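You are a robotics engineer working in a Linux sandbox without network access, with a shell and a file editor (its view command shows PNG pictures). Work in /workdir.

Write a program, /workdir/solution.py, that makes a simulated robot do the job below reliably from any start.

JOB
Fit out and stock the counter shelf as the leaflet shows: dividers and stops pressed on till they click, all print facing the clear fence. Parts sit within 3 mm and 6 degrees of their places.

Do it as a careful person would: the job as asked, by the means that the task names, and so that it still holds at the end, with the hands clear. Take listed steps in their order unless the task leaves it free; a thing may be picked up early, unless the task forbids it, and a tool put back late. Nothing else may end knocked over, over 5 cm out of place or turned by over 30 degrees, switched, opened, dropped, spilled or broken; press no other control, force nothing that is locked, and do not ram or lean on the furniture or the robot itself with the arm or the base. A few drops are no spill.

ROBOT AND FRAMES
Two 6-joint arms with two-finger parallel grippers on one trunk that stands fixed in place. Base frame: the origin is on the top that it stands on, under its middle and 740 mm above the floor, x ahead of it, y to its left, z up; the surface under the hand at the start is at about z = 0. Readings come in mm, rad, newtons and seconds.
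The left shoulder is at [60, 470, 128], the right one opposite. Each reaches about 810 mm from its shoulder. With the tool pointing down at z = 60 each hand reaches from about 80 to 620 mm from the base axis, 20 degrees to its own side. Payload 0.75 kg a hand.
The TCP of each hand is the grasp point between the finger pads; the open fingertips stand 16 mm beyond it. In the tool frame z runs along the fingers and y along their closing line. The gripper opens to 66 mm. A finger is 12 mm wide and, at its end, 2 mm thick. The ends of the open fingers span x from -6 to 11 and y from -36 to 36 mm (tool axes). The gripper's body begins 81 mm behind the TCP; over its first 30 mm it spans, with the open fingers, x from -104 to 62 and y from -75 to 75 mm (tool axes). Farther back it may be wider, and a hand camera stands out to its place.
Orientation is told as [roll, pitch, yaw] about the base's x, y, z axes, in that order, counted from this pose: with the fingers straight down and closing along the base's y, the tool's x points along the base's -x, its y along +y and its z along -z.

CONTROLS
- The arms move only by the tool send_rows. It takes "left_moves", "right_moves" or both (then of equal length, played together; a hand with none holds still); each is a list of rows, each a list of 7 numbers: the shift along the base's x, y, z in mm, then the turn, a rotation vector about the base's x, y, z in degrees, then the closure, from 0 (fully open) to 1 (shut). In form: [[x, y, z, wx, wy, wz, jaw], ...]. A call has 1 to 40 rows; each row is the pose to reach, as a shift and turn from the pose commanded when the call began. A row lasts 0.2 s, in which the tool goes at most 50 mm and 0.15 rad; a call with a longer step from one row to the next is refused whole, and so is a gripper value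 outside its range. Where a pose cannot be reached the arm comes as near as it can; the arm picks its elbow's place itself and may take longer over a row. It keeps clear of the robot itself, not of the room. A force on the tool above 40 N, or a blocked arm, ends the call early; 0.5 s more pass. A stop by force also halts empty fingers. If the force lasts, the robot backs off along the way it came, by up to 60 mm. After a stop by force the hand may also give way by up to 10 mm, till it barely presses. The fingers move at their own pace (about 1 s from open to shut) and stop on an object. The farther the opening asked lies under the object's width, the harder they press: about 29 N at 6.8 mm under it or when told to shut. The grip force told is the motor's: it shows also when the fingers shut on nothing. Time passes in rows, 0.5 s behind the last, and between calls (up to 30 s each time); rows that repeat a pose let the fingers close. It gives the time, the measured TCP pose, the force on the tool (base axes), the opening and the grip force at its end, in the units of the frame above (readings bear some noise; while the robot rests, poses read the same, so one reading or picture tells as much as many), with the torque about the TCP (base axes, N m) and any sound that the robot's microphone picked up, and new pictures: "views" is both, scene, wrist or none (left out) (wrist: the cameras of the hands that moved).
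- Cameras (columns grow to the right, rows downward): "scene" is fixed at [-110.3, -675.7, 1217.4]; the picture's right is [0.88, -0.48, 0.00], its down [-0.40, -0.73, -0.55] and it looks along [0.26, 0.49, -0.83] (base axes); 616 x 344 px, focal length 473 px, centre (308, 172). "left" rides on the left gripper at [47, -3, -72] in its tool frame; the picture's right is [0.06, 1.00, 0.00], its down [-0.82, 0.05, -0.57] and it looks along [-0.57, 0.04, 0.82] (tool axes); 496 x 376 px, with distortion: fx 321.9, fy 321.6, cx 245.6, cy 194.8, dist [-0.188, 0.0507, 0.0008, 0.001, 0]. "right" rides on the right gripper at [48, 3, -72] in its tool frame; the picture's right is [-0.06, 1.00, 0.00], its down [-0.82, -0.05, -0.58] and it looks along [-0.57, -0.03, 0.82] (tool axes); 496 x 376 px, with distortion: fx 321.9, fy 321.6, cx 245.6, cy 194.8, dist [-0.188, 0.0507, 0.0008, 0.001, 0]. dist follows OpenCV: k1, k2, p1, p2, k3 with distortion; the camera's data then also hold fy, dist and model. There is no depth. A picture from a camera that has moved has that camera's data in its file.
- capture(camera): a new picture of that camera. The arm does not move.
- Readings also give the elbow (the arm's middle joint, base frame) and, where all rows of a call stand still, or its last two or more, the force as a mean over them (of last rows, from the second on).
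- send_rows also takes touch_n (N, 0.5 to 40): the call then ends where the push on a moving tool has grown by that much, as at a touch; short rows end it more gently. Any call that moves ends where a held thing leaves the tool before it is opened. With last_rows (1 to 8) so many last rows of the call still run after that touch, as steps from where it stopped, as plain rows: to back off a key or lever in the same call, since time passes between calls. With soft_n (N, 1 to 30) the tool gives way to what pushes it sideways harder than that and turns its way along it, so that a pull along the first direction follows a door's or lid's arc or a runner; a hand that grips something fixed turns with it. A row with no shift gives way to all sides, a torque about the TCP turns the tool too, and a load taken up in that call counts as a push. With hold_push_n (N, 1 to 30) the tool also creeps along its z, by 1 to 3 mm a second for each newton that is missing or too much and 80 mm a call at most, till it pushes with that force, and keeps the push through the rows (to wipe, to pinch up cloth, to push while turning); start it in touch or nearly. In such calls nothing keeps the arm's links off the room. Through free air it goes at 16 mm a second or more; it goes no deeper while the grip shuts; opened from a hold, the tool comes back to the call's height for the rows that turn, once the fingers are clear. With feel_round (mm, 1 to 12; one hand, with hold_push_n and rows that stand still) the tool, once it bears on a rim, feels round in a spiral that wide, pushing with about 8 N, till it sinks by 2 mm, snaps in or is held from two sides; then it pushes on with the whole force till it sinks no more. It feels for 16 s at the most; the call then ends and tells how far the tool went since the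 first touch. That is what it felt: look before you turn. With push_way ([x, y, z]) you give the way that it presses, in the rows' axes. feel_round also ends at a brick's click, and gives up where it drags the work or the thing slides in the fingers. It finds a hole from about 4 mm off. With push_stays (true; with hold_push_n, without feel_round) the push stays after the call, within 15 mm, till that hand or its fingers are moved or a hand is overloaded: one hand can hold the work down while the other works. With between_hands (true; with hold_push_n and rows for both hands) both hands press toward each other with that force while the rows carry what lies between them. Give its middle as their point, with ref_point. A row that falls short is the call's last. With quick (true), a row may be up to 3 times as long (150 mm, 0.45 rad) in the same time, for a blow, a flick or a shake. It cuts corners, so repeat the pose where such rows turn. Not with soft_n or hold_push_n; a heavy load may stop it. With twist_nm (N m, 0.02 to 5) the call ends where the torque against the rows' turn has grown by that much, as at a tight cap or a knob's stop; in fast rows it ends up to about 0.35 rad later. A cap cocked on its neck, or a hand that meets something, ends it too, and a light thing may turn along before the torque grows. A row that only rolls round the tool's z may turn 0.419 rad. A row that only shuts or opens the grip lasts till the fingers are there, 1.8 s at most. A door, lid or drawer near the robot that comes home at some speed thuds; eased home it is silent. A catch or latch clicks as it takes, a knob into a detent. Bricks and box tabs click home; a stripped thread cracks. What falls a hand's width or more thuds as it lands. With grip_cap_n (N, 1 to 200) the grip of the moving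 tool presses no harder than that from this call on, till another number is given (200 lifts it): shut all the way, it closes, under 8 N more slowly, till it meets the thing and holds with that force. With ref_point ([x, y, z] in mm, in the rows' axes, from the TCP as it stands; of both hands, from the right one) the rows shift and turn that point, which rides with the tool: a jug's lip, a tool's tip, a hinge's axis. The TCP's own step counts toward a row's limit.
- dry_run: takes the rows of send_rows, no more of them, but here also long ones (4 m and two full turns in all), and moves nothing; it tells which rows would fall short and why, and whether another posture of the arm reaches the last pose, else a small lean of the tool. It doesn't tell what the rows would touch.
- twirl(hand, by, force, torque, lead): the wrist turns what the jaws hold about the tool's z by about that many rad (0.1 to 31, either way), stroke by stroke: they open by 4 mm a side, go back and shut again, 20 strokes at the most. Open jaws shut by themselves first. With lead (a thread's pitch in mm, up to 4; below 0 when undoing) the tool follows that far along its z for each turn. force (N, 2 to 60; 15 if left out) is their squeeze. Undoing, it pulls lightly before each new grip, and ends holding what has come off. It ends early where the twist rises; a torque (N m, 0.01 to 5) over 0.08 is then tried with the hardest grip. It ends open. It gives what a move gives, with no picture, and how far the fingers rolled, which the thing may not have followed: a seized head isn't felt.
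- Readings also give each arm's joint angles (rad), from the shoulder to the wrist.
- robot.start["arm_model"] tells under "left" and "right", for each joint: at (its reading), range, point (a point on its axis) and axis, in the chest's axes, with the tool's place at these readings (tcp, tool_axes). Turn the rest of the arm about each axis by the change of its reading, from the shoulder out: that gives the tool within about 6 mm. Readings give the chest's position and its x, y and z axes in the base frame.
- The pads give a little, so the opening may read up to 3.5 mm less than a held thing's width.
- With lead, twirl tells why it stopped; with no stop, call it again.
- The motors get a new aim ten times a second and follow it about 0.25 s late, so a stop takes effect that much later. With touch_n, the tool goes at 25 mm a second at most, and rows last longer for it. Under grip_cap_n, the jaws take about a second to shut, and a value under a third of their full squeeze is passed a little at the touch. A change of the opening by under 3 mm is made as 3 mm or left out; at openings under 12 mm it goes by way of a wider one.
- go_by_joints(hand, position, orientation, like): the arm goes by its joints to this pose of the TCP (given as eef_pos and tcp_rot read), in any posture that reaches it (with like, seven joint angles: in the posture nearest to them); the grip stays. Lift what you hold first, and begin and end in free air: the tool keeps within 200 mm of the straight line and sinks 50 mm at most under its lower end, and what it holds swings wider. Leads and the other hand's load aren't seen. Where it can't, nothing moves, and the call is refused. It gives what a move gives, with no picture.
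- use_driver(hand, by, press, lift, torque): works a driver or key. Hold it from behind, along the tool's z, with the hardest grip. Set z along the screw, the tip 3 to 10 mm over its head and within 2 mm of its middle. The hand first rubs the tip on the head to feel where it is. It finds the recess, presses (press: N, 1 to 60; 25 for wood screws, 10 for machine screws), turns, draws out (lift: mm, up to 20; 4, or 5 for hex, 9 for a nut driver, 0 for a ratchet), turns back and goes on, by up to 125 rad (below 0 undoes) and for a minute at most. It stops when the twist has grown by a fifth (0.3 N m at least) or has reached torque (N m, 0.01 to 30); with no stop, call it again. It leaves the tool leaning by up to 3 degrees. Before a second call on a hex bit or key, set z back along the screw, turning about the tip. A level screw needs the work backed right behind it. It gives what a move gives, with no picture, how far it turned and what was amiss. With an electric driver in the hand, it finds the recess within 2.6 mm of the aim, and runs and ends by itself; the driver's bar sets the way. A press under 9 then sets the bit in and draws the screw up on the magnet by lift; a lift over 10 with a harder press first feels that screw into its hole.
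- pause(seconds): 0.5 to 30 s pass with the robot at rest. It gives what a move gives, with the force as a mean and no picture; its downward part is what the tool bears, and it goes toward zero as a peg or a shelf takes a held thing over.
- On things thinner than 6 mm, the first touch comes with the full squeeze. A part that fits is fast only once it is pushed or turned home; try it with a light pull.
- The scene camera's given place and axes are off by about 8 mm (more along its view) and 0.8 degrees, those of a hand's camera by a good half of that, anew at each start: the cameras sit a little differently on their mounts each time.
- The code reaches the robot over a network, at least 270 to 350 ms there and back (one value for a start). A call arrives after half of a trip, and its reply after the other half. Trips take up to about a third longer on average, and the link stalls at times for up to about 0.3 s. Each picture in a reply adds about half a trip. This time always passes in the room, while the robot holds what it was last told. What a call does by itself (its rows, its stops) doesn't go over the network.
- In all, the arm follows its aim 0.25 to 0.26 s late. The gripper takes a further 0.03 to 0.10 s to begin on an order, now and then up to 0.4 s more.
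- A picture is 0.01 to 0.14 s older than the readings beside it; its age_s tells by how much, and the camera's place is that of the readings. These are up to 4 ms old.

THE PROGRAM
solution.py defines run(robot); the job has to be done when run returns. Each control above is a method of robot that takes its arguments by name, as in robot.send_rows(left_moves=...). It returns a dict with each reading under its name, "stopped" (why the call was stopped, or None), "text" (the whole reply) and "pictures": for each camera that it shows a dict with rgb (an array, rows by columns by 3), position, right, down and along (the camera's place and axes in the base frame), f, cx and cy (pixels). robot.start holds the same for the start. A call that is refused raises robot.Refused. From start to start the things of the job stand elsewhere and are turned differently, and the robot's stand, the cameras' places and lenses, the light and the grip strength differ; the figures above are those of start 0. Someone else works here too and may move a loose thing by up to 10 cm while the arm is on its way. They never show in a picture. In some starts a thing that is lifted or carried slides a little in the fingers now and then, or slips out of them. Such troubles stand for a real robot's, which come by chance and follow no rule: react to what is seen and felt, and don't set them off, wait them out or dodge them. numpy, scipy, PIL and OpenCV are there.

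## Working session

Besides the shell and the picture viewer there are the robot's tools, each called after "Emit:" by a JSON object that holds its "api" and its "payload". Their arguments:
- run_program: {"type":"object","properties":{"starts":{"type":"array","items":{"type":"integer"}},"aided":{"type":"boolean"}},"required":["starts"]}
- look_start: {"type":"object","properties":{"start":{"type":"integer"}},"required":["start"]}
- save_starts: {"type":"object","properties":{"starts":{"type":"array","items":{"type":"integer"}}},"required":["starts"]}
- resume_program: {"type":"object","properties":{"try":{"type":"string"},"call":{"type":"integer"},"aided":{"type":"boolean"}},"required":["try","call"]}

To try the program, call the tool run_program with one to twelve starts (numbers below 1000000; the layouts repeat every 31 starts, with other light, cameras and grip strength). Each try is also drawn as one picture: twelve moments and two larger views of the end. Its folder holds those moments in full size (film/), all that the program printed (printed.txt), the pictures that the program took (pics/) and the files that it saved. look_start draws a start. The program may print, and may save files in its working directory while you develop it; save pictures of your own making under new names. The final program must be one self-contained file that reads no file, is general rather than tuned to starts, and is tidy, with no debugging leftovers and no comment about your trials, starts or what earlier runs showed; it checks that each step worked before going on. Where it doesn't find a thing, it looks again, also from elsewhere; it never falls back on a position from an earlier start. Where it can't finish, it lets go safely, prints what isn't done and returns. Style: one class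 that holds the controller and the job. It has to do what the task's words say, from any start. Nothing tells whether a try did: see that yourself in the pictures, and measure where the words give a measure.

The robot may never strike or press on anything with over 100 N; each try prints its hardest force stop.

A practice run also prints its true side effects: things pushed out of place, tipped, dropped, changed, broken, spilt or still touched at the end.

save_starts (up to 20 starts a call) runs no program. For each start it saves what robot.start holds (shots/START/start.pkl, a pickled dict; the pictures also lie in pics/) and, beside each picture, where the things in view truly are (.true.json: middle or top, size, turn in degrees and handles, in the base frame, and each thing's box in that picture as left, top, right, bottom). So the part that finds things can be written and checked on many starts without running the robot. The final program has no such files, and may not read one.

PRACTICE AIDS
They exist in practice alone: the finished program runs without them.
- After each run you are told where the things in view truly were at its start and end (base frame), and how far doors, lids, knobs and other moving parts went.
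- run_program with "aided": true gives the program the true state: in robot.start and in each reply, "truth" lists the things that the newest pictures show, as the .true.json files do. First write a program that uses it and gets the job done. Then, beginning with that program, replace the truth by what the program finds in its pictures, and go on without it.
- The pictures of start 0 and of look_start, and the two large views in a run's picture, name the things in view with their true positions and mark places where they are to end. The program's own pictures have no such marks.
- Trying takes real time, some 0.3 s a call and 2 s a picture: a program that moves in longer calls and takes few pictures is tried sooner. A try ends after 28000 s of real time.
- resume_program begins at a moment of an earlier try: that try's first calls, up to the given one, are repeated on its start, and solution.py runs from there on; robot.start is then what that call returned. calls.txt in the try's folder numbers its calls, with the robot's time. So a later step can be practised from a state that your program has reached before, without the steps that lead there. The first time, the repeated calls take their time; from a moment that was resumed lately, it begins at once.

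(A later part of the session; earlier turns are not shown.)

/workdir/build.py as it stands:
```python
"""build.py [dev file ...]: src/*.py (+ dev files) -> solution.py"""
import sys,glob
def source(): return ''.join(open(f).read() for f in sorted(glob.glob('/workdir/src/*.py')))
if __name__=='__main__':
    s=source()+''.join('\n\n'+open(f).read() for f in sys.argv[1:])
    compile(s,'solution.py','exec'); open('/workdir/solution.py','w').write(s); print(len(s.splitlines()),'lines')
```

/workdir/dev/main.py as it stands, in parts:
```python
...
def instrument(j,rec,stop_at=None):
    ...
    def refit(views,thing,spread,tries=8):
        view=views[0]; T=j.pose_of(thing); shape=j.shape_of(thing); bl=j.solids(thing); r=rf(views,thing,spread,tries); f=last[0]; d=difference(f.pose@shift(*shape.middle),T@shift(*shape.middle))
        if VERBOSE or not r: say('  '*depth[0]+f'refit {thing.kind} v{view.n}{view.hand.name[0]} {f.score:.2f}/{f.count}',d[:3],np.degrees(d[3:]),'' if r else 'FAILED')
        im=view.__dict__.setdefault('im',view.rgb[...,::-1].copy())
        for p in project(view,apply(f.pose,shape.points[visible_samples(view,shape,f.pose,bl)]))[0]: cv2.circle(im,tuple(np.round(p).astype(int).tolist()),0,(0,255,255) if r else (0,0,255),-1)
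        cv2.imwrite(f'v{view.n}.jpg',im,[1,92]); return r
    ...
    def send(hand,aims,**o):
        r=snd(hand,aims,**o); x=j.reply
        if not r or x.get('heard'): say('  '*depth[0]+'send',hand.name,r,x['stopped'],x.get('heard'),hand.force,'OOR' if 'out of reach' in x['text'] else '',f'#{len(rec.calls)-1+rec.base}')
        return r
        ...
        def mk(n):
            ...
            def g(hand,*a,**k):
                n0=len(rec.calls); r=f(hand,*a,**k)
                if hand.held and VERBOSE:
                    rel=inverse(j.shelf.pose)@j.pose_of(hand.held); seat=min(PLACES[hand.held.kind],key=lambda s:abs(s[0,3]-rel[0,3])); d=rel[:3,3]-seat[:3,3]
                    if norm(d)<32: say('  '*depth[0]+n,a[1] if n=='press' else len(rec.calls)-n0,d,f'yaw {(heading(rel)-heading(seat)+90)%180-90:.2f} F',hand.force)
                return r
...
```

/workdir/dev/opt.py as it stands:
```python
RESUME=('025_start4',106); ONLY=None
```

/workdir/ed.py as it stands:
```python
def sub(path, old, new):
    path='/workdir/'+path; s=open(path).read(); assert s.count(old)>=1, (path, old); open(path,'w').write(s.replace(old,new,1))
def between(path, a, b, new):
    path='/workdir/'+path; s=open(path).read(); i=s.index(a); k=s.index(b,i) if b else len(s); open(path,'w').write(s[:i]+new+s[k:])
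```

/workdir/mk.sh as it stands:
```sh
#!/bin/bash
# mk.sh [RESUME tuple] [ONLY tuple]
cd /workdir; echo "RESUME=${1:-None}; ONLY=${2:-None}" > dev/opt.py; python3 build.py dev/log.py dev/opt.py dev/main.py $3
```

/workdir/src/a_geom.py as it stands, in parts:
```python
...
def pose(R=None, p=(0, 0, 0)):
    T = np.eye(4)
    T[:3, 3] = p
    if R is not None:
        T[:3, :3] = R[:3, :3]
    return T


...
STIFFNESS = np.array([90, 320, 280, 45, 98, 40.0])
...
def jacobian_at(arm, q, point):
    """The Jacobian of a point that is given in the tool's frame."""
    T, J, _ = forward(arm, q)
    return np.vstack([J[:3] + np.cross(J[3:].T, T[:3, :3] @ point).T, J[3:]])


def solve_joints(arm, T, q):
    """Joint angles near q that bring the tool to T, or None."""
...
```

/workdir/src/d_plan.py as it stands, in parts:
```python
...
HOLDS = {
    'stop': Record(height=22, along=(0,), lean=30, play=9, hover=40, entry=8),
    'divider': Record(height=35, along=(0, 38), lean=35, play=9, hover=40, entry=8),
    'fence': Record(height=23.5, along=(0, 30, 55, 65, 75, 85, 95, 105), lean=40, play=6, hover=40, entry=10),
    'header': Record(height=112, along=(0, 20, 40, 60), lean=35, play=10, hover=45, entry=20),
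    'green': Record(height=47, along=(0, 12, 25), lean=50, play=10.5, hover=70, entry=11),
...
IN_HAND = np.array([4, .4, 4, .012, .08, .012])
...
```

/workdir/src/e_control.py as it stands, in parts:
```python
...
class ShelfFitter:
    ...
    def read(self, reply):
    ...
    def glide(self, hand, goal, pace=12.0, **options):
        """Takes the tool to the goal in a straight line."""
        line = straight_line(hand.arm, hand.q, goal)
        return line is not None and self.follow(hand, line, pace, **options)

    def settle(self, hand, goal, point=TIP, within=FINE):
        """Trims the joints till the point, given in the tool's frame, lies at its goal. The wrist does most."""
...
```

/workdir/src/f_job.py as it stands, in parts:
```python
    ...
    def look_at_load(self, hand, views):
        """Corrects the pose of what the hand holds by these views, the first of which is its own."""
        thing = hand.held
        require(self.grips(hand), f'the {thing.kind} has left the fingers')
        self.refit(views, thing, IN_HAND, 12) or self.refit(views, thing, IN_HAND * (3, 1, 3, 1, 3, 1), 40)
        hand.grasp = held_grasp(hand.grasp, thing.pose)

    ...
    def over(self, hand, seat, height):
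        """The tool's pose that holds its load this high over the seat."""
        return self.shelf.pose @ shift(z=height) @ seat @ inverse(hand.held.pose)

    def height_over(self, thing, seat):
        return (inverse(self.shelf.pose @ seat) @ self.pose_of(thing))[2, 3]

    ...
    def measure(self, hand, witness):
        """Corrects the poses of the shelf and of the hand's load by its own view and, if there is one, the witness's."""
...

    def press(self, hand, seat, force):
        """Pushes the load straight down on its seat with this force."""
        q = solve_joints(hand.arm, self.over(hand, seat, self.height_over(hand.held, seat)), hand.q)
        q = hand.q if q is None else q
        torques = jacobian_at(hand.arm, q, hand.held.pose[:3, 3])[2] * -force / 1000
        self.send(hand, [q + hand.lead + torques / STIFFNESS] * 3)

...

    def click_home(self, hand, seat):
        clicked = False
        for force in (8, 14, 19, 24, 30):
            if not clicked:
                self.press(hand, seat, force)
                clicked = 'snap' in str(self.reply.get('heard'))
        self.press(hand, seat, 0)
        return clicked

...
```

```bash
cd /workdir && grep -v "refit shelf" runs/026_start4/say.txt | cut -c1-150 | head -230
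```

```text
survey() #106 t251 r0
== stop #106
plan(stop ) -> way(8.0 leftg(x0 c0.0) > rightg(x0 c0.0) meet[300  14 128])
pick_up(left stop g(x0 c0.0)) #106 t251 r2
  refit stop v50l 0.80/117 [ 0.5 -0.3  1.3] [ 0.3  0.4 -0.3] 
  refit stop v51l 0.76/117 [-0.   0.2 -0.2] [0.5 0.5 0.1] 
hand_over(left g(x0 c0.0) [300  14 128]) #118 t274 r10
  refit stop v52l 0.86/78 [-0.1  1.8  0.8] [ 3.4 -0.1  0. ] 
  refit stop v53r 0.70/92 [-1.3 -1.7 -1.2] [-1.3 -0.4 -0.3] 
  refit stop v54r 0.64/85 [-1.6 -1.5  1. ] [ 0.1 -1.4 -2.5] 
insert(right [89  1 18]) #131 t302 r24
  refit stop v55r 0.55/84 [-0.1 -0.9 -0.5] [ 1.  -0.4  0.1] 
  measure None [93.2  3.1 81.6] [ 0.8 -0.1  1.1]  true [94.  2. 79.] yaw 1 tilt 3
  glide 1 [ 1.8  0.  17.4] yaw -0.07 F [0.6 0.4 1.5]
    refit stop v57r 0.61/210 [ 0.2 -1.1 -1.1] [ 3.1  0.9 -0.4] 
    measure view56 [93.3  0.1 52.6] [-1.2  2.  -1.1]  true [93. -1. 51.] yaw -1 tilt 2
    glide 1 [ 0.4 -0.7 11.1] yaw 0.23 F [-0.8 -3.3 -0.1]
    settle 4 [-0.4 -0.5 10. ] yaw 0.00 F [-0.6 -2.5  0.1]
    glide 1 [-1.5  0.3  7.1] yaw -0.01 F [0.2 0.7 7.6]
  enter(right [89  1 18] view56) -> False
  glide 1 [ 2.6 -1.3  8.7] yaw 0.06 F [-0.4 -0.2 -1.1]
    refit stop v59r 0.70/211 [-0.1 -0.1 -0.5] [-0.7 -0.1 -0.1] 
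    measure view58 [91.5 -0.1 47.6] [-0.1 -1.5 -0.2]  true [91. -1. 47.] yaw 0 tilt 1
    glide 1 [-2.9  1.5 13.7] yaw -0.08 F [ 2.2  3.9 -0.4]
    settle 3 [-0.1 -0.  10.8] yaw 0.14 F [2.1 2.6 0. ]
    glide 1 [ 0.6 -0.4  4.8] yaw 0.01 F [0.8 0.2 1.3]
  enter(right [89  1 18] view58) -> True
    press 8 [ 0.5 -0.4  2.8] yaw 0.01 F [ 1.3 -0.6  3.4]
    press 14 [ 0.5 -0.4  2.5] yaw 0.01 F [1.5 1.4 9.4]
    press 19 [ 0.4 -0.4  1.9] yaw 0.01 F [ 1.   0.5 15.8]
    send right True None snap [ 2.   3.8 20.7]  #156
    press 24 [ 0.1 -0.   1. ] yaw 0.00 F [ 2.   3.8 20.7]
    press 0 [0.2 0.2 1.1] yaw 0.00 F [1.2 2.3 1.5]
  click_home(right [89  1 18]) -> True
== stop #159
plan(stop ) -> way(8.1 leftg(x0 c0.0) > rightg(x0 c0.1) meet[301  14 128])
pick_up(left stop g(x0 c0.0)) #159 t349 r51
  refit stop v60l 0.85/116 [ 0.2 -0.7  1.3] [ 0.  -0.5  0.1] 
  refit stop v61l 0.86/117 [ 0.  -0.1  0.3] [ 0.  -0.3 -0. ] 
hand_over(left g(x0 c0.1) [301  14 128]) #172 t373 r60
  refit stop v62l 0.83/83 [-0.1  0.3  0.7] [ 2.6 -0.4  0.1] 
  refit stop v63r 0.68/105 [-0.6 -1.5 -0.9] [-2.3  0.4  0.1] 
  refit stop v64r 0.76/76 [ 0.2  0.2 -0.5] [0.5 0.2 0. ] 
insert(right [-79   1  18]) #186 t405 r78
  refit stop v65r 0.72/52 [0.1 3.  2.3] [-10.4   0.8  -0.5] 
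  measure None [-81.5   2.8  76.9] [  0.1 -12.8   0.1]  true [-78.   2.  75.] yaw 0 tilt 3
  glide 1 [ 0.9 -2.8 15.4] yaw 0.07 F [ 2.6  6.3 -0.9]
    refit stop v67r 0.68/211 [ 0.1 -3.1 -2.1] [ 8.6  0.3 -0.4] 
    measure view66 [-74.3  -1.3  53.2] [-0.4  8.7 -0.6]  true [-74.  -2.  53.] yaw 0 tilt 9
    glide 1 [ 0.5  1.1 11. ] yaw -0.40 F [-2.5 -7.  -0.7]
    settle 1 [-0.3  0.4 10.6] yaw 0.12 F [-1.8 -6.8 -1.6]
    glide 1 [-1.   0.5  5.7] yaw -0.00 F [1.  0.4 6. ]
  enter(right [-79   1  18] view66) -> False
  glide 1 [ 1.4 -1.1 10.4] yaw 0.01 F [-2.2 -6.1 -0.7]
    refit stop v69r 0.65/213 [-0.1 -0.  -0. ] [ 0.1 -0.2  0.1] 
    measure view68 [-77.4  -0.2  49.4] [-0.2 -0.6  0.1]  true [-77.  -1.  49.] yaw 1 tilt 1
    glide 1 [-1.  -0.2 11.5] yaw 0.00 F [2.8 6.3 0.7]
    settle 8 [-0.4  0.6 11.7] yaw -0.09 F [ 1.4  3.5 -0.4]
    glide 1 [-0.1  0.9  7.2] yaw -0.14 F [-0.5  0.8  1. ]
  enter(right [-79   1  18] view68) -> False
  glide 1 [ 2.1  0.1 10.3] yaw -0.08 F [-2.9 -6.5 -0.9]
    refit stop v71r 0.62/213 [ 0.  -0.1 -0.3] [ 0.  0. -0.] 
    measure view70 [-77.1   1.3  49.2] [-0.2 -0.6 -0.1]  true [-77.   1.  49.] yaw 1 tilt 1
    glide 1 [ 0.8  0.8 11.4] yaw -0.01 F [-0.1  1.3 -0.4]
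    settle 8 [ 1.2  0.8 11.2] yaw 0.28 F [ 1.3  5.  -0.6]
    glide 1 [-0.4 -1.   5.7] yaw -0.27 F [-1.1 -2.2  0.6]
  enter(right [-79   1  18] view70) -> False
  glide 1 [-0.4  0.2 14.1] yaw 0.28 F [-2.3 -6.3 -1.1]
    refit stop v73r 0.67/213 [ 0.  -0.   0.1] [ 0.2  0.  -0. ] 
    measure view72 [-79.8   1.1  52.9] [0.  0.1 0.3]  true [-79.   0.  52.] yaw 1 tilt 1
    glide 1 [-1.   1.5 13.5] yaw 0.14 F [1.1 2.9 0.9]
    settle 8 [ 0.4 -0.1  8.4] yaw -0.09 F [ 0.  -1.3  0.4]
    glide 1 [-0.4 -0.6  6.7] yaw 0.27 F [-0.6 -2.3 -0.1]
  enter(right [-79   1  18] view72) -> False
  glide 1 [ 1.3 -1.   8.7] yaw 0.20 F [-1.  -1.5 -2.4]
    refit stop v75r 0.65/212 [ 0.  -0.1 -0.4] [ 0. -0.  0.] 
    measure view74 [-77.6   0.1  47.6] [-0.1 -0.5  0.3]  true [-77.   0.  47.] yaw 1 tilt 1
    glide 1 [-1.3  0.4 11.3] yaw -0.25 F [-1.7 -1.2 -2.1]
    settle 8 [ 0.3 -1.  12.3] yaw 0.14 F [ 0.1 -0.5 -2.8]
    glide 1 [-1.5  1.5  7.7] yaw -0.09 F [-0.1  3.6  0.8]
  enter(right [-79   1  18] view74) -> False
  glide 1 [ 2.4  0.1 10. ] yaw -0.25 F [-2.2 -5.6 -0.8]
    refit stop v77r 0.64/213 [ 0.  -0.1  0.2] [0.1 0.1 0. ] 
    measure view76 [-76.8   1.   49.1] [-0.1 -0.3 -0.2]  true [-77.   0.  49.] yaw 0 tilt 1
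    glide 1 [-1.1  0.8 14.4] yaw -0.24 F [-2.8 -6.2 -1.5]
    settle 7 [-0.5  0.1 10.9] yaw -0.10 F [0.5 2.5 1.4]
    glide 1 [-0.6  0.8  5.6] yaw -0.16 F [2.  6.3 1.2]
  enter(right [-79   1  18] view76) -> False
  glide 1 [ 2.2 -0.6  9.4] yaw 0.22 F [ 0.   0.2 -2.3]
  TROUBLE the stop does not go in
recover() #262 t516 r143
== stop #263
plan(stop ) -> way(0.0 rightg(x-1 c0.0) > rightg(x-1 c0.0))
insert(right [-79   1  18]) #263 t518 r144
  refit stop v79r 0.67/50 [-0.   3.4  1.9] [-8.  -0.1  0.1] 
  measure None [-83.2   1.2  81.6] [ 0.1 -8.2  0.2]  true [-80.   1.  79.] yaw 1 tilt 1
  glide 1 [-0.1 -1.8 17.1] yaw 0.15 F [0.8 4.9 0.2]
    refit stop v81r 0.66/213 [ 0.1 -3.1 -2.4] [ 8.   0.2 -0.1] 
    measure view80 [-75.2  -0.2  54.3] [-0.1  8.1 -0.2]  true [-75.  -1.  54.] yaw 0 tilt 9
    glide 1 [ 0.6  1.5 10.3] yaw -0.30 F [-2.6 -6.2 -1.4]
    settle 1 [-0.1  0.1 10.8] yaw 0.12 F [-2.3 -7.3 -0.1]
    glide 1 [-0.9  0.4  5.6] yaw 0.07 F [0.5 1.8 4.3]
  enter(right [-79   1  18] view80) -> False
  glide 1 [ 2.5 -1.4  9.9] yaw -0.10 F [-0.7 -3.3 -1.6]
    refit stop v83r 0.62/214 [-0.1  0.  -0.5] [-0.2 -0.1 -0. ] 
    measure view82 [-76.4  -0.2  49. ] [-0.3 -0.7 -0.1]  true [-76.  -1.  49.] yaw 1 tilt 1
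    glide 1 [-2.6  0.5 14.4] yaw 0.26 F [-0.3 -0.7 -0.5]
    settle 8 [-0.4 -0.8 12.5] yaw 0.07 F [2.6 6.8 0.3]
    glide 1 [ 0.  -0.1  5.3] yaw 0.28 F [0.6 3.3 8.4]
  enter(right [-79   1  18] view82) -> True
    press 8 [ 0.7 -0.3  2.6] yaw 0.22 F [0.9 3.2 2.1]
    press 14 [ 0.5 -0.2  1.8] yaw 0.21 F [-0.2  3.  10.6]
    send right True None snap [ 1.3  6.2 15. ]  #289
    press 19 [ 0.2 -0.5  0.9] yaw 0.21 F [ 1.3  6.2 15. ]
    press 0 [ 0.1 -0.2  0.9] yaw 0.19 F [-1.1 -0.2  2.1]
  click_home(right [-79   1  18]) -> True
== stop #292
plan(stop ) -> way(9.4 leftg(x0 c1.4) > rightg(x0 c0.0) meet[300  13 127])
pick_up(left stop g(x0 c1.4)) #292 t570 r172
  refit stop v84l 0.89/133 [ 0.5 -1.2  0.8] [ 0.1 -0.3 -0.6] 
  refit stop v85l 0.85/133 [-0.3  0.1  0.5] [ 0.1 -0.3  0.2] 
hand_over(left g(x0 c0.0) [300  13 127]) #302 t590 r180
  refit stop v86l 0.83/92 [-0.1  0.9  2.2] [ 3.7 -0.1  1.5] 
  refit stop v87r 0.63/124 [-0.5 -1.2 -1.3] [-3.7 -2.   0.7] 
  refit stop v88r 0.71/101 [ 0.3 -0.1  0. ] [0.3 0.2 0.5] 
insert(right [10  1 18]) #317 t623 r198
  refit stop v89r 0.51/85 [0.  2.9 1.8] [-5.9  0.4 -0.3] 
  measure None [ 9.1  0.5 84.8] [ 0.4 -8.3  0.4]  true [11.  0. 83.] yaw 0 tilt 2
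  glide 1 [ 0.1 -0.  14.9] yaw 0.12 F [1.3 4.8 0.7]
    refit stop v91r 0.63/217 [ 0.1 -1.8 -1.5] [ 5.4  0.6 -0.4] 
    measure view90 [12.6  1.5 52.8] [-1.3  5.1 -0.6]  true [13.  1. 52.] yaw 0 tilt 6
    glide 1 [ 0.9 -0.1  9.4] yaw -0.29 F [-2.3 -5.3 -0.3]
    settle 2 [-0.3  0.  10.2] yaw -0.16 F [-0.6 -3.7 -0.5]
    glide 1 [-1.1  0.7  6.5] yaw -0.01 F [0.4 0.8 1.2]
  enter(right [10  1 18] view90) -> False
  glide 1 [ 1.1  0.4 12.1] yaw -0.07 F [-0.5 -1.7  0.1]
    refit stop v93r 0.61/217 [-0.  -0.1 -0.3] [ 0.2  0.  -0.1] 
    measure view92 [11.   1.2 50.9] [ 0.  -0.1 -0.2]  true [11.  0. 51.] yaw 1 tilt 1
    glide 1 [-1.7  0.3 12.8] yaw 0.05 F [-0.3 -0.6 -0.2]
    settle 8 [ 0.3  0.2 10.3] yaw -0.04 F [-1.9 -4.7 -0.2]
    glide 1 [-2.1  1.9  6.9] yaw 0.04 F [0.7 1.  7.9]
  enter(right [10  1 18] view92) -> False
  glide 1 [ 1.8 -1.5  7.7] yaw 0.19 F [-0.1 -1.3  0.1]
    refit stop v95r 0.66/217 [-0.   0.2  0.1] [-0.6  0.1  0.1] 
    measure view94 [11.4  0.1 46.8] [-0.7 -1.1  0.2]  true [12. -1. 46.] yaw 1 tilt 1
    glide 1 [-1.2  2.6 13.5] yaw -0.44 F [ 1.8  4.7 -0.4]
    settle 2 [ 0.5 -0.1 11.9] yaw 0.08 F [ 0.2  2.7 -0.1]
    glide 1 [-1.3 -1.   6.3] yaw 0.05 F [-0.7 -0.1  3.7]
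  enter(right [10  1 18] view94) -> False
  glide 1 [ 2.6 -0.7  9.5] yaw -0.01 F [-1.2 -0.9 -0.4]
    refit stop v97r 0.61/217 [-0.  -0.1 -0.1] [ 0.2 -0.1 -0.2] 
    measure view96 [12.4  0.1 48.6] [-0.  -0.4 -0.1]  true [13. -1. 48.] yaw 1 tilt 1
    glide 1 [ 0.   1.4 12.1] yaw -0.04 F [-1.6 -4.  -0.3]
    settle 6 [-0.1  0.3 10.8] yaw -0.14 F [-0.5 -4.2 -0.1]
    glide 1 [-1.8  0.4  6.5] yaw 0.06 F [-1.3 -1.7  7.4]
  enter(right [10  1 18] view96) -> False
  glide 1 [ 1.5 -1.3  7.2] yaw 0.21 F [-1.5  0.2  1. ]
    refit stop v99r 0.63/217 [ 0.1 -0.   0.1] [0.1 0.2 0.3] 
    measure view98 [11.  -0.1 46.4] [-0.5 -0.5  0.5]  true [11. -1. 46.] yaw 1 tilt 1
    glide 1 [-0.9  1.6 12.3] yaw -0.07 F [2.8 3.7 0.7]
    settle 8 [-0.4  0.3 11.3] yaw -0.05 F [2.5 4.4 0.1]
    glide 1 [-0.5 -0.6  5.4] yaw 0.07 F [-0.9 -2.3  0.9]
  enter(right [10  1 18] view98) -> True
    press 8 [-0.5 -0.6  5.3] yaw 0.08 F [-0.8 -2.4  6.6]
    press 14 [ 0.1 -0.1  1.9] yaw 0.02 F [1.1 2.1 9.1]
    press 19 [-0.  -0.1  1.6] yaw 0.02 F [ 0.5  1.3 15.2]
    send right True None snap [ 1.5  3.5 17.7]  #376
    press 24 [-0.4 -0.1  0.9] yaw -0.05 F [ 1.5  3.5 17.7]
    press 0 [-0.4  0.   0.9] yaw -0.05 F [-0.6  0.3 -0.9]
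  click_home(right [10  1 18]) -> True
== divider #379
plan(divider ) -> way(0.0 leftg(x0 c0.0) > leftg(x0 c0.0))
pick_up(left divider g(x0 c0.0)) #379 t718 r255
  refit divider v100l 0.83/171 [-1.  -0.6 -1.6] [-0.2  0.  -0.2] 
  refit divider v101l 0.81/134 [-0.7  0.2  0.4] [-0.1 -0.1  0.1] 
insert(left [-134    0   18]) #393 t745 r265
  refit divider v102l 0.72/103 [0.2 0.  1.4] [-0.5 -2.5 -0.5] 
  measure None [-136.7    2.1   83.7] [ 1.6 -0.1 89.8]  true [-135.   -1.   84.] yaw 180 tilt 2
  glide 1 [-0.1 -0.1 16.3] yaw -0.18 F [ 0.4 -1.   1.4]
    refit divider v104l 0.63/283 [-3.4 -0.1  2.9] [0.1 2.  0.1] 
    measure view103 [-134.    -3.4   62. ] [-1.3  1.4 89.9]  true [-133.   -4.   61.] yaw 180 tilt 2
    glide 1 [ 1.2  0.4 12.1] yaw 0.17 F [0.7 0.7 1.2]
    settle 5 [0.1 0.  9.9] yaw 0.06 F [ 1.1 -0.7  0.6]
    glide 1 [-0.   0.3  5. ] yaw -0.48 F [-0.5 -1.3  2.5]
  enter(left [-134    0   18] view103) -> True
    press 8 [-0.7 -0.6  2. ] yaw -0.41 F [-1.3 -0.2  4.5]
    press 14 [-0.5 -0.4  1.8] yaw -0.35 F [-1.   1.1 13.7]
    send left True None snap [-0.5 -0.9 15.3]  #410
    press 19 [-0.7 -0.7  0.7] yaw -0.46 F [-0.5 -0.9 15.3]
    press 0 [-0.7 -0.7  0.7] yaw -0.41 F [-0.1 -0.1  7.4]
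  click_home(left [-134    0   18]) -> True
== divider #413
plan(divider ) -> way(20.5 leftg(x38 c8.5) > rightg(x0 c4.0) meet[300 -20 100])
pick_up(left divider g(x38 c8.5)) #413 t783 r295
  refit divider v105l 0.86/169 [-2.6 -1.1 -3.5] [ 0.2  0.1 -0.2] 
  refit divider v106l 0.77/182 [ 0.1 -0.2  0.4] [-0.2 -0.  -0. ] 
hand_over(left g(x0 c4.0) [300 -20 100]) #423 t816 r306
  refit divider v107l 0.73/118 [-0.2  2.2  3.8] [-0.2  0.2 -0.3] 
  refit divider v108r 0.79/119 [-0.5 -0.3  1.8] [1.3 0.4 0.2] 
  refit divider v109r 0.60/121 [-0.1 -0.6 -0.5] [0.6 0.6 0.1] 
insert(right [133   0  18]) #437 t844 r320
  refit divider v110r 0.64/80 [ 0.1  0.1 -0.6] [-0.3 -0.5  0.1] 
  measure None [136.1  -2.3  89. ] [ -1.5  -2.2 -89.9]  true [136.  -4.  88.] yaw 180 tilt 0
  glide 1 [-0.5  0.6 17.2] yaw 0.02 F [ 0.8 -0.3  1.5]
    refit divider v112r 0.70/250 [-0.8  0.   1.3] [ 0.  -1.9 -0. ] 
    measure view111 [133.3  -0.7  62.4] [  1.6   1.4 -89.9]  true [133.  -1.  61.] yaw 180 tilt 2
    glide 1 [ 1.3 -0.6 10.7] yaw -0.15 F [-2.1 -1.9 -0.9]
    settle 3 [ 0.3  0.2 10.9] yaw -0.04 F [-1.1 -2.   0.2]
    glide 1 [-1.1  1.   5.7] yaw 0.07 F [0.6 0.6 3.5]
  enter(right [133   0  18] view111) -> False
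  glide 1 [ 1.9 -1.  10.3] yaw -0.12 F [ 0.5 -0.1 -2.7]
    refit divider v114r 0.51/250 [ 0.  -0.  -2.1] [0.  4.9 0. ] 
    measure view113 [135.   -1.1  53.8] [ -2.6  -3.4 -90. ]  true [135.  -1.  55.] yaw 180 tilt 0
    glide 1 [-1.8  1.3 12.1] yaw 0.17 F [ 3.1  4.  -0.3]
    settle 1 [ 0.2  0.3 11.9] yaw 0.08 F [ 2.2  3.2 -0.1]
    glide 1 [-0.8 -1.6  3.3] yaw -0.03 F [0.  1.4 1.4]
  enter(right [133   0  18] view113) -> True
    press 8 [-0.3 -1.5  1.5] yaw 0.07 F [1.6 1.3 7. ]
    press 14 [-0.1 -0.4  0.1] yaw 0.01 F [ 1.7  3.6 14.9]
    send right True None snap [ 0.2  3.5 17.8]  #458
    press 19 [-1.1  0.2 -1.3] yaw 0.15 F [ 0.2  3.5 17.8]
    press 0 [-1.2  0.3 -1.2] yaw -0.02 F [4.2 3.5 6.9]
  click_home(right [133   0  18]) -> True
== divider #461
plan(divider ) -> way(0.0 leftg(x0 c0.0) > leftg(x0 c0.0))
pick_up(left divider g(x0 c0.0)) #461 t886 r345
  refit divider v115l 0.84/174 [-2.8 -0.4 -2.8] [-0.   0.   0.1] 
  refit divider v116l 0.86/135 [-0.6 -0.1 -0.8] [-0.2 -0.   0. ] 
insert(left [45  0 18]) #471 t906 r353
  refit divider v117l 0.72/104 [ 0.6 -0.1  3.5] [-0.5 -1.9 -0.4] 
```

```bash
cd /workdir && grep -v "refit shelf" runs/026_start4/say.txt | cut -c1-150 | sed -n '/== fence/,$p'
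```

```text
== fence #538
plan(fence ) -> way(10.7 rightg(x-85 c5.3) > rightg(x-85 c5.3))
pick_up(right fence g(x-85 c5.3)) #538 t1022 r420
  refit holder v127r 0.81/154 [2.  1.3 1.7] [0.4 0.  0. ] 
  refit holder v128r 0.82/151 [ 0.1 -1.  -0.4] [ 0.5  0.2 -0. ] 
insert(right [  0 -64  18]) #550 t1048 r429
  refit fence v129r 0.92/34 [-0.1 -2.8 -4.9] [-0.2 -0.  -0.1] 
  measure None [  6.  -63.9  75.2] [ -3.9   2.8 179.6]  true [  3. -64.  80.] yaw 180 tilt 3
  glide 1 [ 1.3  0.7 18.5] yaw -0.27 F [-0.1  0.6  1. ]
    refit fence v131r 0.79/171 [-0.4  2.7  4.6] [ 0.6  1.7 -0. ] 
    measure view130 [ -0.  -65.3  56.1] [ -0.2   4.  179.7]  true [ -0. -65.  56.] yaw 180 tilt 0
    glide 1 [-1.4  0.5 14.2] yaw -0.01 F [0.6 0.9 1. ]
    settle 8 [-0.2  0.3 13.1] yaw -0.07 F [-0.9 -1.9 -0.6]
    glide 1 [-1.8 -0.9  9.7] yaw 0.29 F [-1.4 -3.   6.1]
  enter(right [  0 -64  18] view130) -> False
  glide 1 [ 1.2  0.5 12.7] yaw -0.27 F [ 1.2  1.2 -2.6]
    refit fence v133r 0.77/171 [-0.2 -0.3  0.4] [ 0.3 -0.4  0.2] 
    measure view132 [  1.3 -63.9  47.8] [ -0.2  -1.  180. ]  true [  1. -64.  48.] yaw 180 tilt 2
    glide 1 [ 0.8 -1.3 10.8] yaw 0.18 F [-2.  -3.8 -1.5]
    settle 4 [-0.4  0.1 13.8] yaw -0.14 F [ 1.5  2.8 -1.5]
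    glide 1 [ 0.4 -0.9  5.1] yaw 0.14 F [-0.4  0.   1.3]
  enter(right [  0 -64  18] view132) -> True
  glide 1 [-0.6 -0.3  0.6] yaw 0.08 F [-1.5 -2.5  8.2]
== green #579
  read_print(green) #579 t1102 r459
    refit green v134r 0.81/204 [-0.2 -0.5 -0.3] [ 0.2 -0.  -0.3] 
plan(green ) -> way(0.2 rightg(x0 c0.1) > rightg(x0 c0.1))
pick_up(right green g(x0 c0.1)) #583 t1114 r465
  refit green v135r 0.88/72 [ 0.9 -0.8  1.2] [0.2 0.5 0. ] 
  refit green v136r 0.89/74 [-0.3  0.3  0.1] [ 0.4  0.3 -0.1] 
insert(right [-79 -33  18]) #592 t1132 r471
  refit green v137r 0.94/54 [-0.   0.1  0.1] [ 0.8 -0.2  0.4] 
  measure None [-79.3 -30.6 112. ] [-2.5 -1.2  0.5]  true [-79. -31. 111.] yaw 1 tilt 3
  glide 1 [ 0.3 -0.6 17.4] yaw 0.13 F [ 2.   8.9 -1.4]
    refit green v139r 0.80/169 [-0.   0.1 -0. ] [-0.3  0.  -0. ] 
    measure view138 [-77.5 -33.1  69.7] [ 0.3 -0.2  0.1]  true [-77. -33.  70.] yaw 0 tilt 0
    glide 1 [ 1.1 -0.6 16.2] yaw 0.20 F [-1.5 -1.9 -2.8]
    settle 5 [-0.1 -0.  13.3] yaw -0.15 F [-0.9 -2.1 -2. ]
    glide 1 [-1.8 -1.   7.9] yaw 0.34 F [ 1.3  4.7 -2.1]
  enter(right [-79 -33  18] view138) -> True
  glide 1 [-1.1 -0.3  0.1] yaw -0.32 F [1.4 6.7 4.2]
== blue #611
  read_print(blue) #611 t1172 r492
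    refit blue v140l 0.89/186 [ 0.7 -1.8  1.5] [-0.6  0.4 -1.2] 
    refit blue v141l 0.85/186 [-0.3 -0.7 -2.4] [-0.3 -0.4  0.9] 
plan(blue ) -> way(0.2 rightg(x0 c0.1) > rightg(x0 c0.1))
pick_up(right blue g(x0 c0.1)) #616 t1183 r498
  refit blue v142r 0.86/111 [-0.5  3.1  2.4] [0.3 0.2 0.3] 
  refit blue v143r 0.87/108 [ 0.1 -0.   0.3] [ 0.2  0.  -0. ] 
insert(right [ 10 -33  18]) #627 t1206 r506
  refit blue v144r 0.86/107 [-0.1 -0.6  0. ] [-0.1  0.1 -0.2] 
  measure None [  6.1 -33.4 127.5] [-1.9 -2.8 -0.2]  true [  7. -34. 127.] yaw 0 tilt 3
  glide 1 [ 2.4 -2.5 16.5] yaw -0.04 F [1.1 3.9 0.3]
    refit blue v146r 0.79/179 [-0.1  0.  -0. ] [-0.   0.2  0. ] 
    measure view145 [ 13.3 -34.6  78.8] [-0.9 -0.2  0. ]  true [ 14. -35.  79.] yaw 0 tilt 1
    glide 1 [ 1.7  0.1 18.4] yaw 0.02 F [-2.9 -5.3 -3. ]
    settle 8 [-0.2 -0.3 14.4] yaw 0.01 F [-0.1 -0.8  0.4]
    glide 1 [ 0.  -0.7  4.9] yaw -0.04 F [ 1.8  6.5 -0.5]
  enter(right [ 10 -33  18] view145) -> True
  glide 1 [ 0.  -0.4  0.5] yaw 0.05 F [0.1 4.3 2.9]
== red #648
  read_print(red) #648 t1244 r528
    refit red v147r 0.79/149 [ 0.4  0.3 -0.3] [ 0.  -0.5  0.2] 
plan(red ) -> way(0.0 rightg(x0 c0.0) > rightg(x0 c0.0))
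pick_up(right red g(x0 c0.0)) #652 t1254 r533
  refit red v148r 0.85/114 [1.8 0.2 2.1] [-0.1  0.4 -0.5] 
  refit red v149r 0.87/119 [-0.4  0.2  0.1] [-0.1 -0.   0.1] 
insert(right [ 89 -33  18]) #661 t1271 r540
  refit red v150r 0.94/115 [0.2 0.1 0.6] [-0.3 -0.3 -0.1] 
  measure None [ 86.9 -29.9 128.4] [-1.4  0.4 -0.3]  true [ 87. -31. 128.] yaw 0 tilt 1
  glide 1 [-1.6 -0.  24.1] yaw -0.20 F [ 0.2 -0.1 -0.3]
    refit red v152r 0.65/187 [-0.  -0.  -0.1] [-0. -0.  0.] 
    measure view151 [ 87.5 -33.1  77.5] [ 0.4 -0.7 -0.5]  true [ 88. -34.  77.] yaw 0 tilt 0
    glide 1 [-0.8  0.6 15.2] yaw 0.25 F [-0.1  0.7  0. ]
    settle 3 [ 0.4  0.4 12.8] yaw -0.21 F [ 0.5 -0.4 -0.3]
    glide 1 [ 0.4 -0.4  5.5] yaw 0.27 F [ 0.4  0.8 -0.3]
  enter(right [ 89 -33  18] view151) -> True
  glide 1 [-1.2 -1.2  0.5] yaw -0.04 F [-0.4 -1.3  6.2]
== header #679
  read_print(header) #679 t1309 r560
    refit holder v153r 0.86/259 [-1.4  0.1 -1.8] [-0.6 -0.1  0.1] 
    refit holder v154r 0.79/463 [ 1.2 -0.6 -0.5] [-0.1 -0.1 -0.2] 
plan(header ) -> way(0.0 rightg(x0 c0.0) > rightg(x0 c0.0))
pick_up(right header g(x0 c0.0)) #685 t1323 r567
  refit holder v155r 0.71/224 [-0.3  1.3  2.7] [ 0.3 -0.2 -0. ] 
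  refit holder v156r 0.78/246 [-0.2  0.1  0.7] [0.2 0.  0.2] 
insert(right [ 0 67 18]) #695 t1342 r574
  refit header v157r 0.71/53 [ 0.  -1.8 -1.4] [ 0.4  0.  -0.1] 
  measure None [  1.6  66.7 129.7] [0.5 0.7 0.7]  true [  0.  65. 130.] yaw 1 tilt 1
  glide 1 [ 0.9  0.9 27.3] yaw 0.06 F [-2.7 -4.6 -2.7]
    refit header v159r 0.76/229 [0.1 4.  0.8] [-1.2 -0.  -0.1] 
    measure view158 [ -2.4  66.8 112.6] [ 0.3 -1.2 -0.1]  true [ -1.  65. 112.] yaw 0 tilt 1
    glide 1 [-0.2  2.7 23.2] yaw -0.29 F [4.3 8.1 1.4]
    settle 8 [-0.2 -0.4 23.6] yaw 0.12 F [-1.3 -1.  -2. ]
    glide 1 [-1.   0.2 11.6] yaw 0.07 F [2.8 6.8 0.9]
  enter(right [ 0 67 18] view158) -> True
  glide 1 [-1.1 -0.5  1. ] yaw 0.10 F [4.3 7.8 2.6]
END {} 611 159 1384.4
```

View /workdir/runs/026_start4/film.png

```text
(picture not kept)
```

```bash
cd /workdir && python3 - <<'EOF'
exec(open('/workdir/ed.py').read())
between('src/f_job.py','    def press(','    def click_home','''    def press(self, hand, seat, force, sway=0.0):
        """Pushes the load straight down on its seat with this force; the wrist can sway it round a circle meanwhile."""
        q = solve_joints(hand.arm, self.over(hand, seat, self.height_over(hand.held, seat)), hand.q)
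        q = hand.q if q is None else q
        J = jacobian_at(hand.arm, q, hand.held.pose[:3, 3])
        aim = q + hand.lead - J[2] * force / 1000 / STIFFNESS
        circle = [sway * np.array([np.cos(t), np.sin(t)]) for t in np.linspace(0, 2 * np.pi, 11) if sway]
        swayed = [aim + np.r_[0, 0, 0, np.linalg.lstsq(J[:2, 3:5], point, rcond=.1)[0], 0] for point in circle]
        self.send(hand, [aim, *swayed, aim, aim])

    def enter(self, hand, seat, witness):
        """Lowers the load into its place, feeling round for it. False if it stays on the rim."""
        thing, entry = hand.held, HOLDS[hand.held.kind].entry
        self.measure(hand, witness)
        self.glide(hand, self.over(hand, seat, entry + 3), 6)
        self.settle(hand, self.over(hand, seat, entry + 3), thing.pose[:3, 3])
        self.glide(hand, self.over(hand, seat, entry - 4), 3)
        for sway in (0, 2, 3.5):
            if self.height_over(thing, seat) > entry - 3.5:
                self.press(hand, seat, 7, sway)
        return self.height_over(thing, seat) < entry - 3.5

''')
sub('src/f_job.py','''        self.refit(views, thing, IN_HAND, 12) or self.refit(views, thing, IN_HAND * (3, 1, 3, 1, 3, 1), 40)
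''','''        for scale, tries in ((.25, 4), (1, 12), (3, 40))[len(views) - 1:]:
            if self.refit(views, thing, IN_HAND * (scale, 1, scale, 1, scale, 1), tries):
                break
''')
sub('dev/main.py',"a[1] if n=='press'","a[1:] if n=='press'")
EOF
./mk.sh
```

```text
1847 lines
```

Emit:
{"api": "run_program", "payload": {"starts": [0,1,2,3], "aided": true}}

```text
start 0: the program ran to its end; ended at 1230 s after 625 calls; force stops 0; side effects: ln header is still touched; picture: runs/027_start0/film.png
truly, at the start (base frame, mm): counter shelf middle [260.0, -50.0, 19.0], turned -90.0 degrees; front fence middle [407.0, -239.0, 25.0], turned -90.0 degrees; header board middle [455.0, -239.0, 76.0], turned -90.0 degrees; dish bar pack middle [192.0, -293.0, 34.0], turned -169.0 degrees; freshener pack middle [212.0, -371.0, 45.0], turned 14.0 degrees; rose soap pack middle [554.0, -263.0, 38.0], turned 72.0 degrees; lane divider middle [239.0, 160.0, 28.0], turned -88.0 degrees; lane divider middle [186.0, 199.0, 28.0], turned -84.0 degrees; lane divider middle [222.0, 258.0, 28.0], turned -93.0 degrees; lane divider middle [192.0, 328.0, 28.0], turned -96.0 degrees; back stop middle [117.0, 92.0, 6.0], turned -137.0 degrees; back stop middle [328.0, 119.0, 7.0], turned 0.0 degrees; back stop middle [387.0, 283.0, 6.0], turned -18.0 degrees; panel holder middle [431.0, -239.0, 13.0], turned -90.0 degrees; counter shelf leaflet middle [597.0, 58.0, 133.0], turned -90.0 degrees; figure three tile middle [345.0, 443.0, 35.0], turned -90.0 degrees
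truly, at the end (base frame, mm): counter shelf middle [260.0, -50.0, 19.0], turned -90.0 degrees; front fence middle [196.0, -50.0, 35.0], turned -90.0 degrees; header board middle [317.0, -511.0, 278.0], turned 0.0 degrees; dish bar pack middle [228.0, 28.0, 52.0], turned -90.0 degrees; freshener pack middle [229.0, -59.0, 63.0], turned -90.0 degrees; rose soap pack middle [226.0, -137.0, 56.0], turned -90.0 degrees; lane divider middle [260.0, -26.0, 46.0], turned -90.0 degrees; lane divider middle [260.0, -94.0, 46.0], turned -90.0 degrees; lane divider middle [260.0, 83.0, 46.0], turned 90.0 degrees; lane divider middle [260.0, -183.0, 46.0], turned 90.0 degrees; figure one tile middle [345.0, 491.0, 35.0], turned -90.0 degrees; figure nine tile middle [345.0, 539.0, 35.0], turned -90.0 degrees; figure five tile middle [275.0, 515.0, 35.0], turned -90.0 degrees; figure three tile middle [345.0, 443.0, 35.0], turned -90.0 degrees; figure four tile middle [275.0, 467.0, 35.0], turned -90.0 degrees; rupee tile middle [275.0, 563.0, 35.0], turned -90.0 degrees
Trouble: no path to the place of the red.
Trouble: the header does not go home.
Trouble: the header does not go home.
Trouble: the header does not go home.
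Trouble: the header does not go home.
Trouble: the header does not go home.

start 1: the program ran to its end; ended at 396 s after 176 calls; force stops 0; side effects: none; picture: runs/027_start1/film.png
truly, at the start (base frame, mm): counter shelf middle [289.0, -5.0, 19.0], turned 87.0 degrees; front fence middle [460.0, -142.0, 25.0], turned -89.0 degrees; header board middle [508.0, -142.0, 76.0], turned -89.0 degrees; dish bar pack middle [43.0, -153.0, 34.0], turned 173.0 degrees; freshener pack middle [310.0, -240.0, 45.0], turned -66.0 degrees; rose soap pack middle [153.0, -308.0, 38.0], turned 97.0 degrees; lane divider middle [362.0, 202.0, 28.0], turned -106.0 degrees; lane divider middle [284.0, 254.0, 28.0], turned -93.0 degrees; lane divider middle [295.0, 305.0, 28.0], turned -94.0 degrees; lane divider middle [289.0, 360.0, 28.0], turned -104.0 degrees; back stop middle [112.0, 105.0, 6.0], turned -43.0 degrees; back stop middle [490.0, 306.0, 6.0], turned -57.0 degrees; back stop middle [195.0, 440.0, 6.0], turned -44.0 degrees; figure four tile middle [325.0, 517.0, 35.0], turned -90.0 degrees; figure three tile middle [395.0, 493.0, 35.0], turned -90.0 degrees; figure five tile middle [325.0, 565.0, 35.0], turned -90.0 degrees
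truly, at the end (base frame, mm): counter shelf middle [289.0, -5.0, 19.0], turned 87.0 degrees; front fence middle [460.0, -142.0, 25.0], turned -89.0 degrees; header board middle [508.0, -142.0, 76.0], turned -89.0 degrees; dish bar pack middle [43.0, -153.0, 34.0], turned 173.0 degrees; freshener pack middle [310.0, -240.0, 45.0], turned -66.0 degrees; rose soap pack middle [153.0, -308.0, 38.0], turned 97.0 degrees; lane divider middle [362.0, 202.0, 28.0], turned -106.0 degrees; lane divider middle [284.0, 254.0, 28.0], turned -93.0 degrees; lane divider middle [295.0, 305.0, 28.0], turned -94.0 degrees; lane divider middle [289.0, 360.0, 28.0], turned -104.0 degrees; back stop middle [112.0, 105.0, 6.0], turned -43.0 degrees; back stop middle [284.0, -83.0, 39.0], turned 88.0 degrees; back stop middle [195.0, 440.0, 6.0], turned -44.0 degrees; figure four tile middle [325.0, 517.0, 35.0], turned -90.0 degrees; figure five tile middle [325.0, 565.0, 35.0], turned -90.0 degrees; figure three tile middle [395.0, 493.0, 35.0], turned -90.0 degrees
Trouble: the stop is out of reach.
Trouble: the stop is out of reach.
Trouble: the stop is out of reach.
Trouble: no path to the stop.
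Trouble: no path to the stop.
Trouble: no path to the stop.
Trouble: the stop is out of reach.

start 2: the program ran to its end; ended at 2304 s after 1040 calls; force stops 0; side effects: ln divider0 is still touched; picture: runs/027_start2/film.png
truly, at the start (base frame, mm): counter shelf middle [141.0, -244.0, 19.0], turned 126.0 degrees; front fence middle [410.0, -440.0, 25.0], turned -90.0 degrees; header board middle [458.0, -440.0, 76.0], turned -90.0 degrees; dish bar pack middle [564.0, -466.0, 34.0], turned 36.0 degrees; freshener pack middle [288.0, -473.0, 45.0], turned 51.0 degrees; rose soap pack middle [194.0, -598.0, 38.0], turned 4.0 degrees; lane divider middle [193.0, -34.0, 28.0], turned -89.0 degrees; lane divider middle [249.0, 5.0, 28.0], turned -97.0 degrees; lane divider middle [286.0, 47.0, 28.0], turned -96.0 degrees; lane divider middle [269.0, 123.0, 28.0], turned -107.0 degrees; back stop middle [334.0, -54.0, 6.0], turned -159.0 degrees; back stop middle [410.0, -229.0, 6.0], turned 75.0 degrees; back stop middle [426.0, -133.0, 6.0], turned 108.0 degrees; figure seven tile middle [345.0, 387.0, 35.0], turned -90.0 degrees; figure nine tile middle [345.0, 339.0, 35.0], turned -90.0 degrees; offer sign leaflet middle [604.0, 510.0, 133.0], turned -90.0 degrees
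truly, at the end (base frame, mm): counter shelf middle [321.0, -432.0, 19.0], turned 90.0 degrees; front fence middle [413.0, -441.0, 25.0], turned -91.0 degrees; header board middle [461.0, -442.0, 76.0], turned -91.0 degrees; dish bar pack middle [564.0, -466.0, 34.0], turned 36.0 degrees; freshener pack middle [177.0, -547.0, 45.0], turned -29.0 degrees; rose soap pack middle [193.0, -601.0, 38.0], turned 5.0 degrees; lane divider middle [319.0, -521.0, 297.0], turned -90.0 degrees; lane divider middle [321.0, -299.0, 46.0], turned -90.0 degrees; lane divider middle [320.0, -565.0, 46.0], turned 90.0 degrees; lane divider middle [269.0, 123.0, 28.0], turned -107.0 degrees; back stop middle [320.0, -344.0, 39.0], turned 90.0 degrees; back stop middle [319.0, -511.0, 39.0], turned 90.0 degrees; back stop middle [320.0, -422.0, 39.0], turned 89.0 degrees; sign foot middle [255.0, 570.0, 20.0], turned -90.0 degrees; panel holder middle [437.0, -441.0, 13.0], turned -91.0 degrees; offer sign leaflet middle [604.0, 510.0, 133.0], turned -90.0 degrees
Trouble: the stop does not go in.
Trouble: the stop did not click.
Trouble: the divider did not click.
Trouble: the shelf is not where it was.
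Trouble: the shelf is not where it was.
Trouble: the shelf is not where it was.
Trouble: the shelf is not where it was.
Trouble: the shelf is not where it was.
Trouble: the shelf is not where it was.
Trouble: the shelf is not where it was.

start 3: the program crashed; ended at 467 s after 207 calls; force stops 0; side effects: ln stop2 is still touched; picture: runs/027_start3/film.png
truly, at the start (base frame, mm): counter shelf middle [215.0, -2.0, 19.0], turned 106.0 degrees; front fence middle [463.0, -203.0, 25.0], turned -91.0 degrees; header board middle [511.0, -204.0, 76.0], turned -91.0 degrees; dish bar pack middle [350.0, -260.0, 34.0], turned -67.0 degrees; freshener pack middle [232.0, -332.0, 45.0], turned 79.0 degrees; rose soap pack middle [144.0, -255.0, 38.0], turned -106.0 degrees; lane divider middle [201.0, 193.0, 28.0], turned -79.0 degrees; lane divider middle [352.0, 216.0, 28.0], turned -110.0 degrees; lane divider middle [172.0, 242.0, 28.0], turned -98.0 degrees; lane divider middle [232.0, 335.0, 28.0], turned -77.0 degrees; back stop middle [442.0, 329.0, 6.0], turned -147.0 degrees; back stop middle [420.0, 90.0, 6.0], turned 14.0 degrees; back stop middle [405.0, -67.0, 6.0], turned -159.0 degrees; panel holder middle [487.0, -203.0, 13.0], turned -91.0 degrees; counter shelf leaflet middle [648.0, 137.0, 133.0], turned -89.0 degrees; figure three tile middle [395.0, 493.0, 35.0], turned -90.0 degrees
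truly, at the end (base frame, mm): counter shelf middle [215.0, -2.0, 19.0], turned 106.0 degrees; front fence middle [463.0, -203.0, 25.0], turned -91.0 degrees; header board middle [511.0, -204.0, 76.0], turned -91.0 degrees; dish bar pack middle [350.0, -260.0, 34.0], turned -67.0 degrees; freshener pack middle [232.0, -332.0, 45.0], turned 79.0 degrees; rose soap pack middle [144.0, -255.0, 38.0], turned -106.0 degrees; lane divider middle [201.0, 193.0, 28.0], turned -79.0 degrees; lane divider middle [352.0, 216.0, 28.0], turned -110.0 degrees; lane divider middle [172.0, 242.0, 28.0], turned -98.0 degrees; lane divider middle [232.0, 335.0, 28.0], turned -77.0 degrees; back stop middle [236.0, -78.0, 39.0], turned 106.0 degrees; back stop middle [190.0, 83.0, 39.0], turned 106.0 degrees; back stop middle [404.0, -68.0, 42.0], turned -160.0 degrees; panel holder middle [487.0, -203.0, 13.0], turned -91.0 degrees; figure four tile middle [325.0, 517.0, 35.0], turned -90.0 degrees; figure five tile middle [325.0, 565.0, 35.0], turned -90.0 degrees
Traceback (most recent call last):
  File "solution.py", line 1844, in run
    else: j.work()
          ~~~~~~^^
  File "solution.py", line 1691, in work
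    if not self.fill(kind):
           ~~~~~~~~~^^^^^^
  File "solution.py", line 1681, in fill
    self.advance(kind)
    ~~~~~~~~~~~~^^^^^^
  File "solution.py", line 1822, in advance
    n=len(rec.calls)-1+rec.base; say(f'== {kind} #{n}'); dump(j,f'state{n}.pkl',rec); return adv(kind)
                                                                                             ~~~^^^^^^
  File "solution.py", line 1658, in advance
    self.hand_over(hand, way.last.grasp, way.meeting)
    ~~~~~~~~~~~~~~^^^^^^^^^^^^^^^^^^^^^^^^^^^^^^^^^^^
  File "solution.py", line 1761, in g
    try: r=f(*a,**k)
           ~^^^^^^^^
  File "solution.py", line 1530, in hand_over
    require(self.travel(giver, meeting @ inverse(thing.pose)), 'no path to where the hands meet')
            ~~~~~~~~~~~^^^^^^^^^^^^^^^^^^^^^^^^^^^^^^^^^^^^^^
  File "solution.py", line 1189, in travel
    return route is not None and self.follow(hand, route)
                                 ~~~~~~~~~~~^^^^^^^^^^^^^
  File "solution.py", line 1154, in follow
    done = self.send(hand, aims + aims[-1:], **options)
  File "solution.py", line 1788, in send
    r=snd(hand,aims,**o); x=j.reply
  File "solution.py", line 1140, in send
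    self.read(self.robot.send_rows(**{f'{hand.name}_moves': rows}, **options))
              ~~~~~~~~~~~~~~~~~~~~^^^^^^^^^^^^^^^^^^^^^^^^^^^^^^^^^^^^^^^^^^^
  File "solution.py", line 1710, in g
    r=f(**kw); s.calls.append((name,kw,r)); s.npic+=len(r.get('pictures') or {}); return r
Refused: row 11 steps farther than a row can; nothing moved
```

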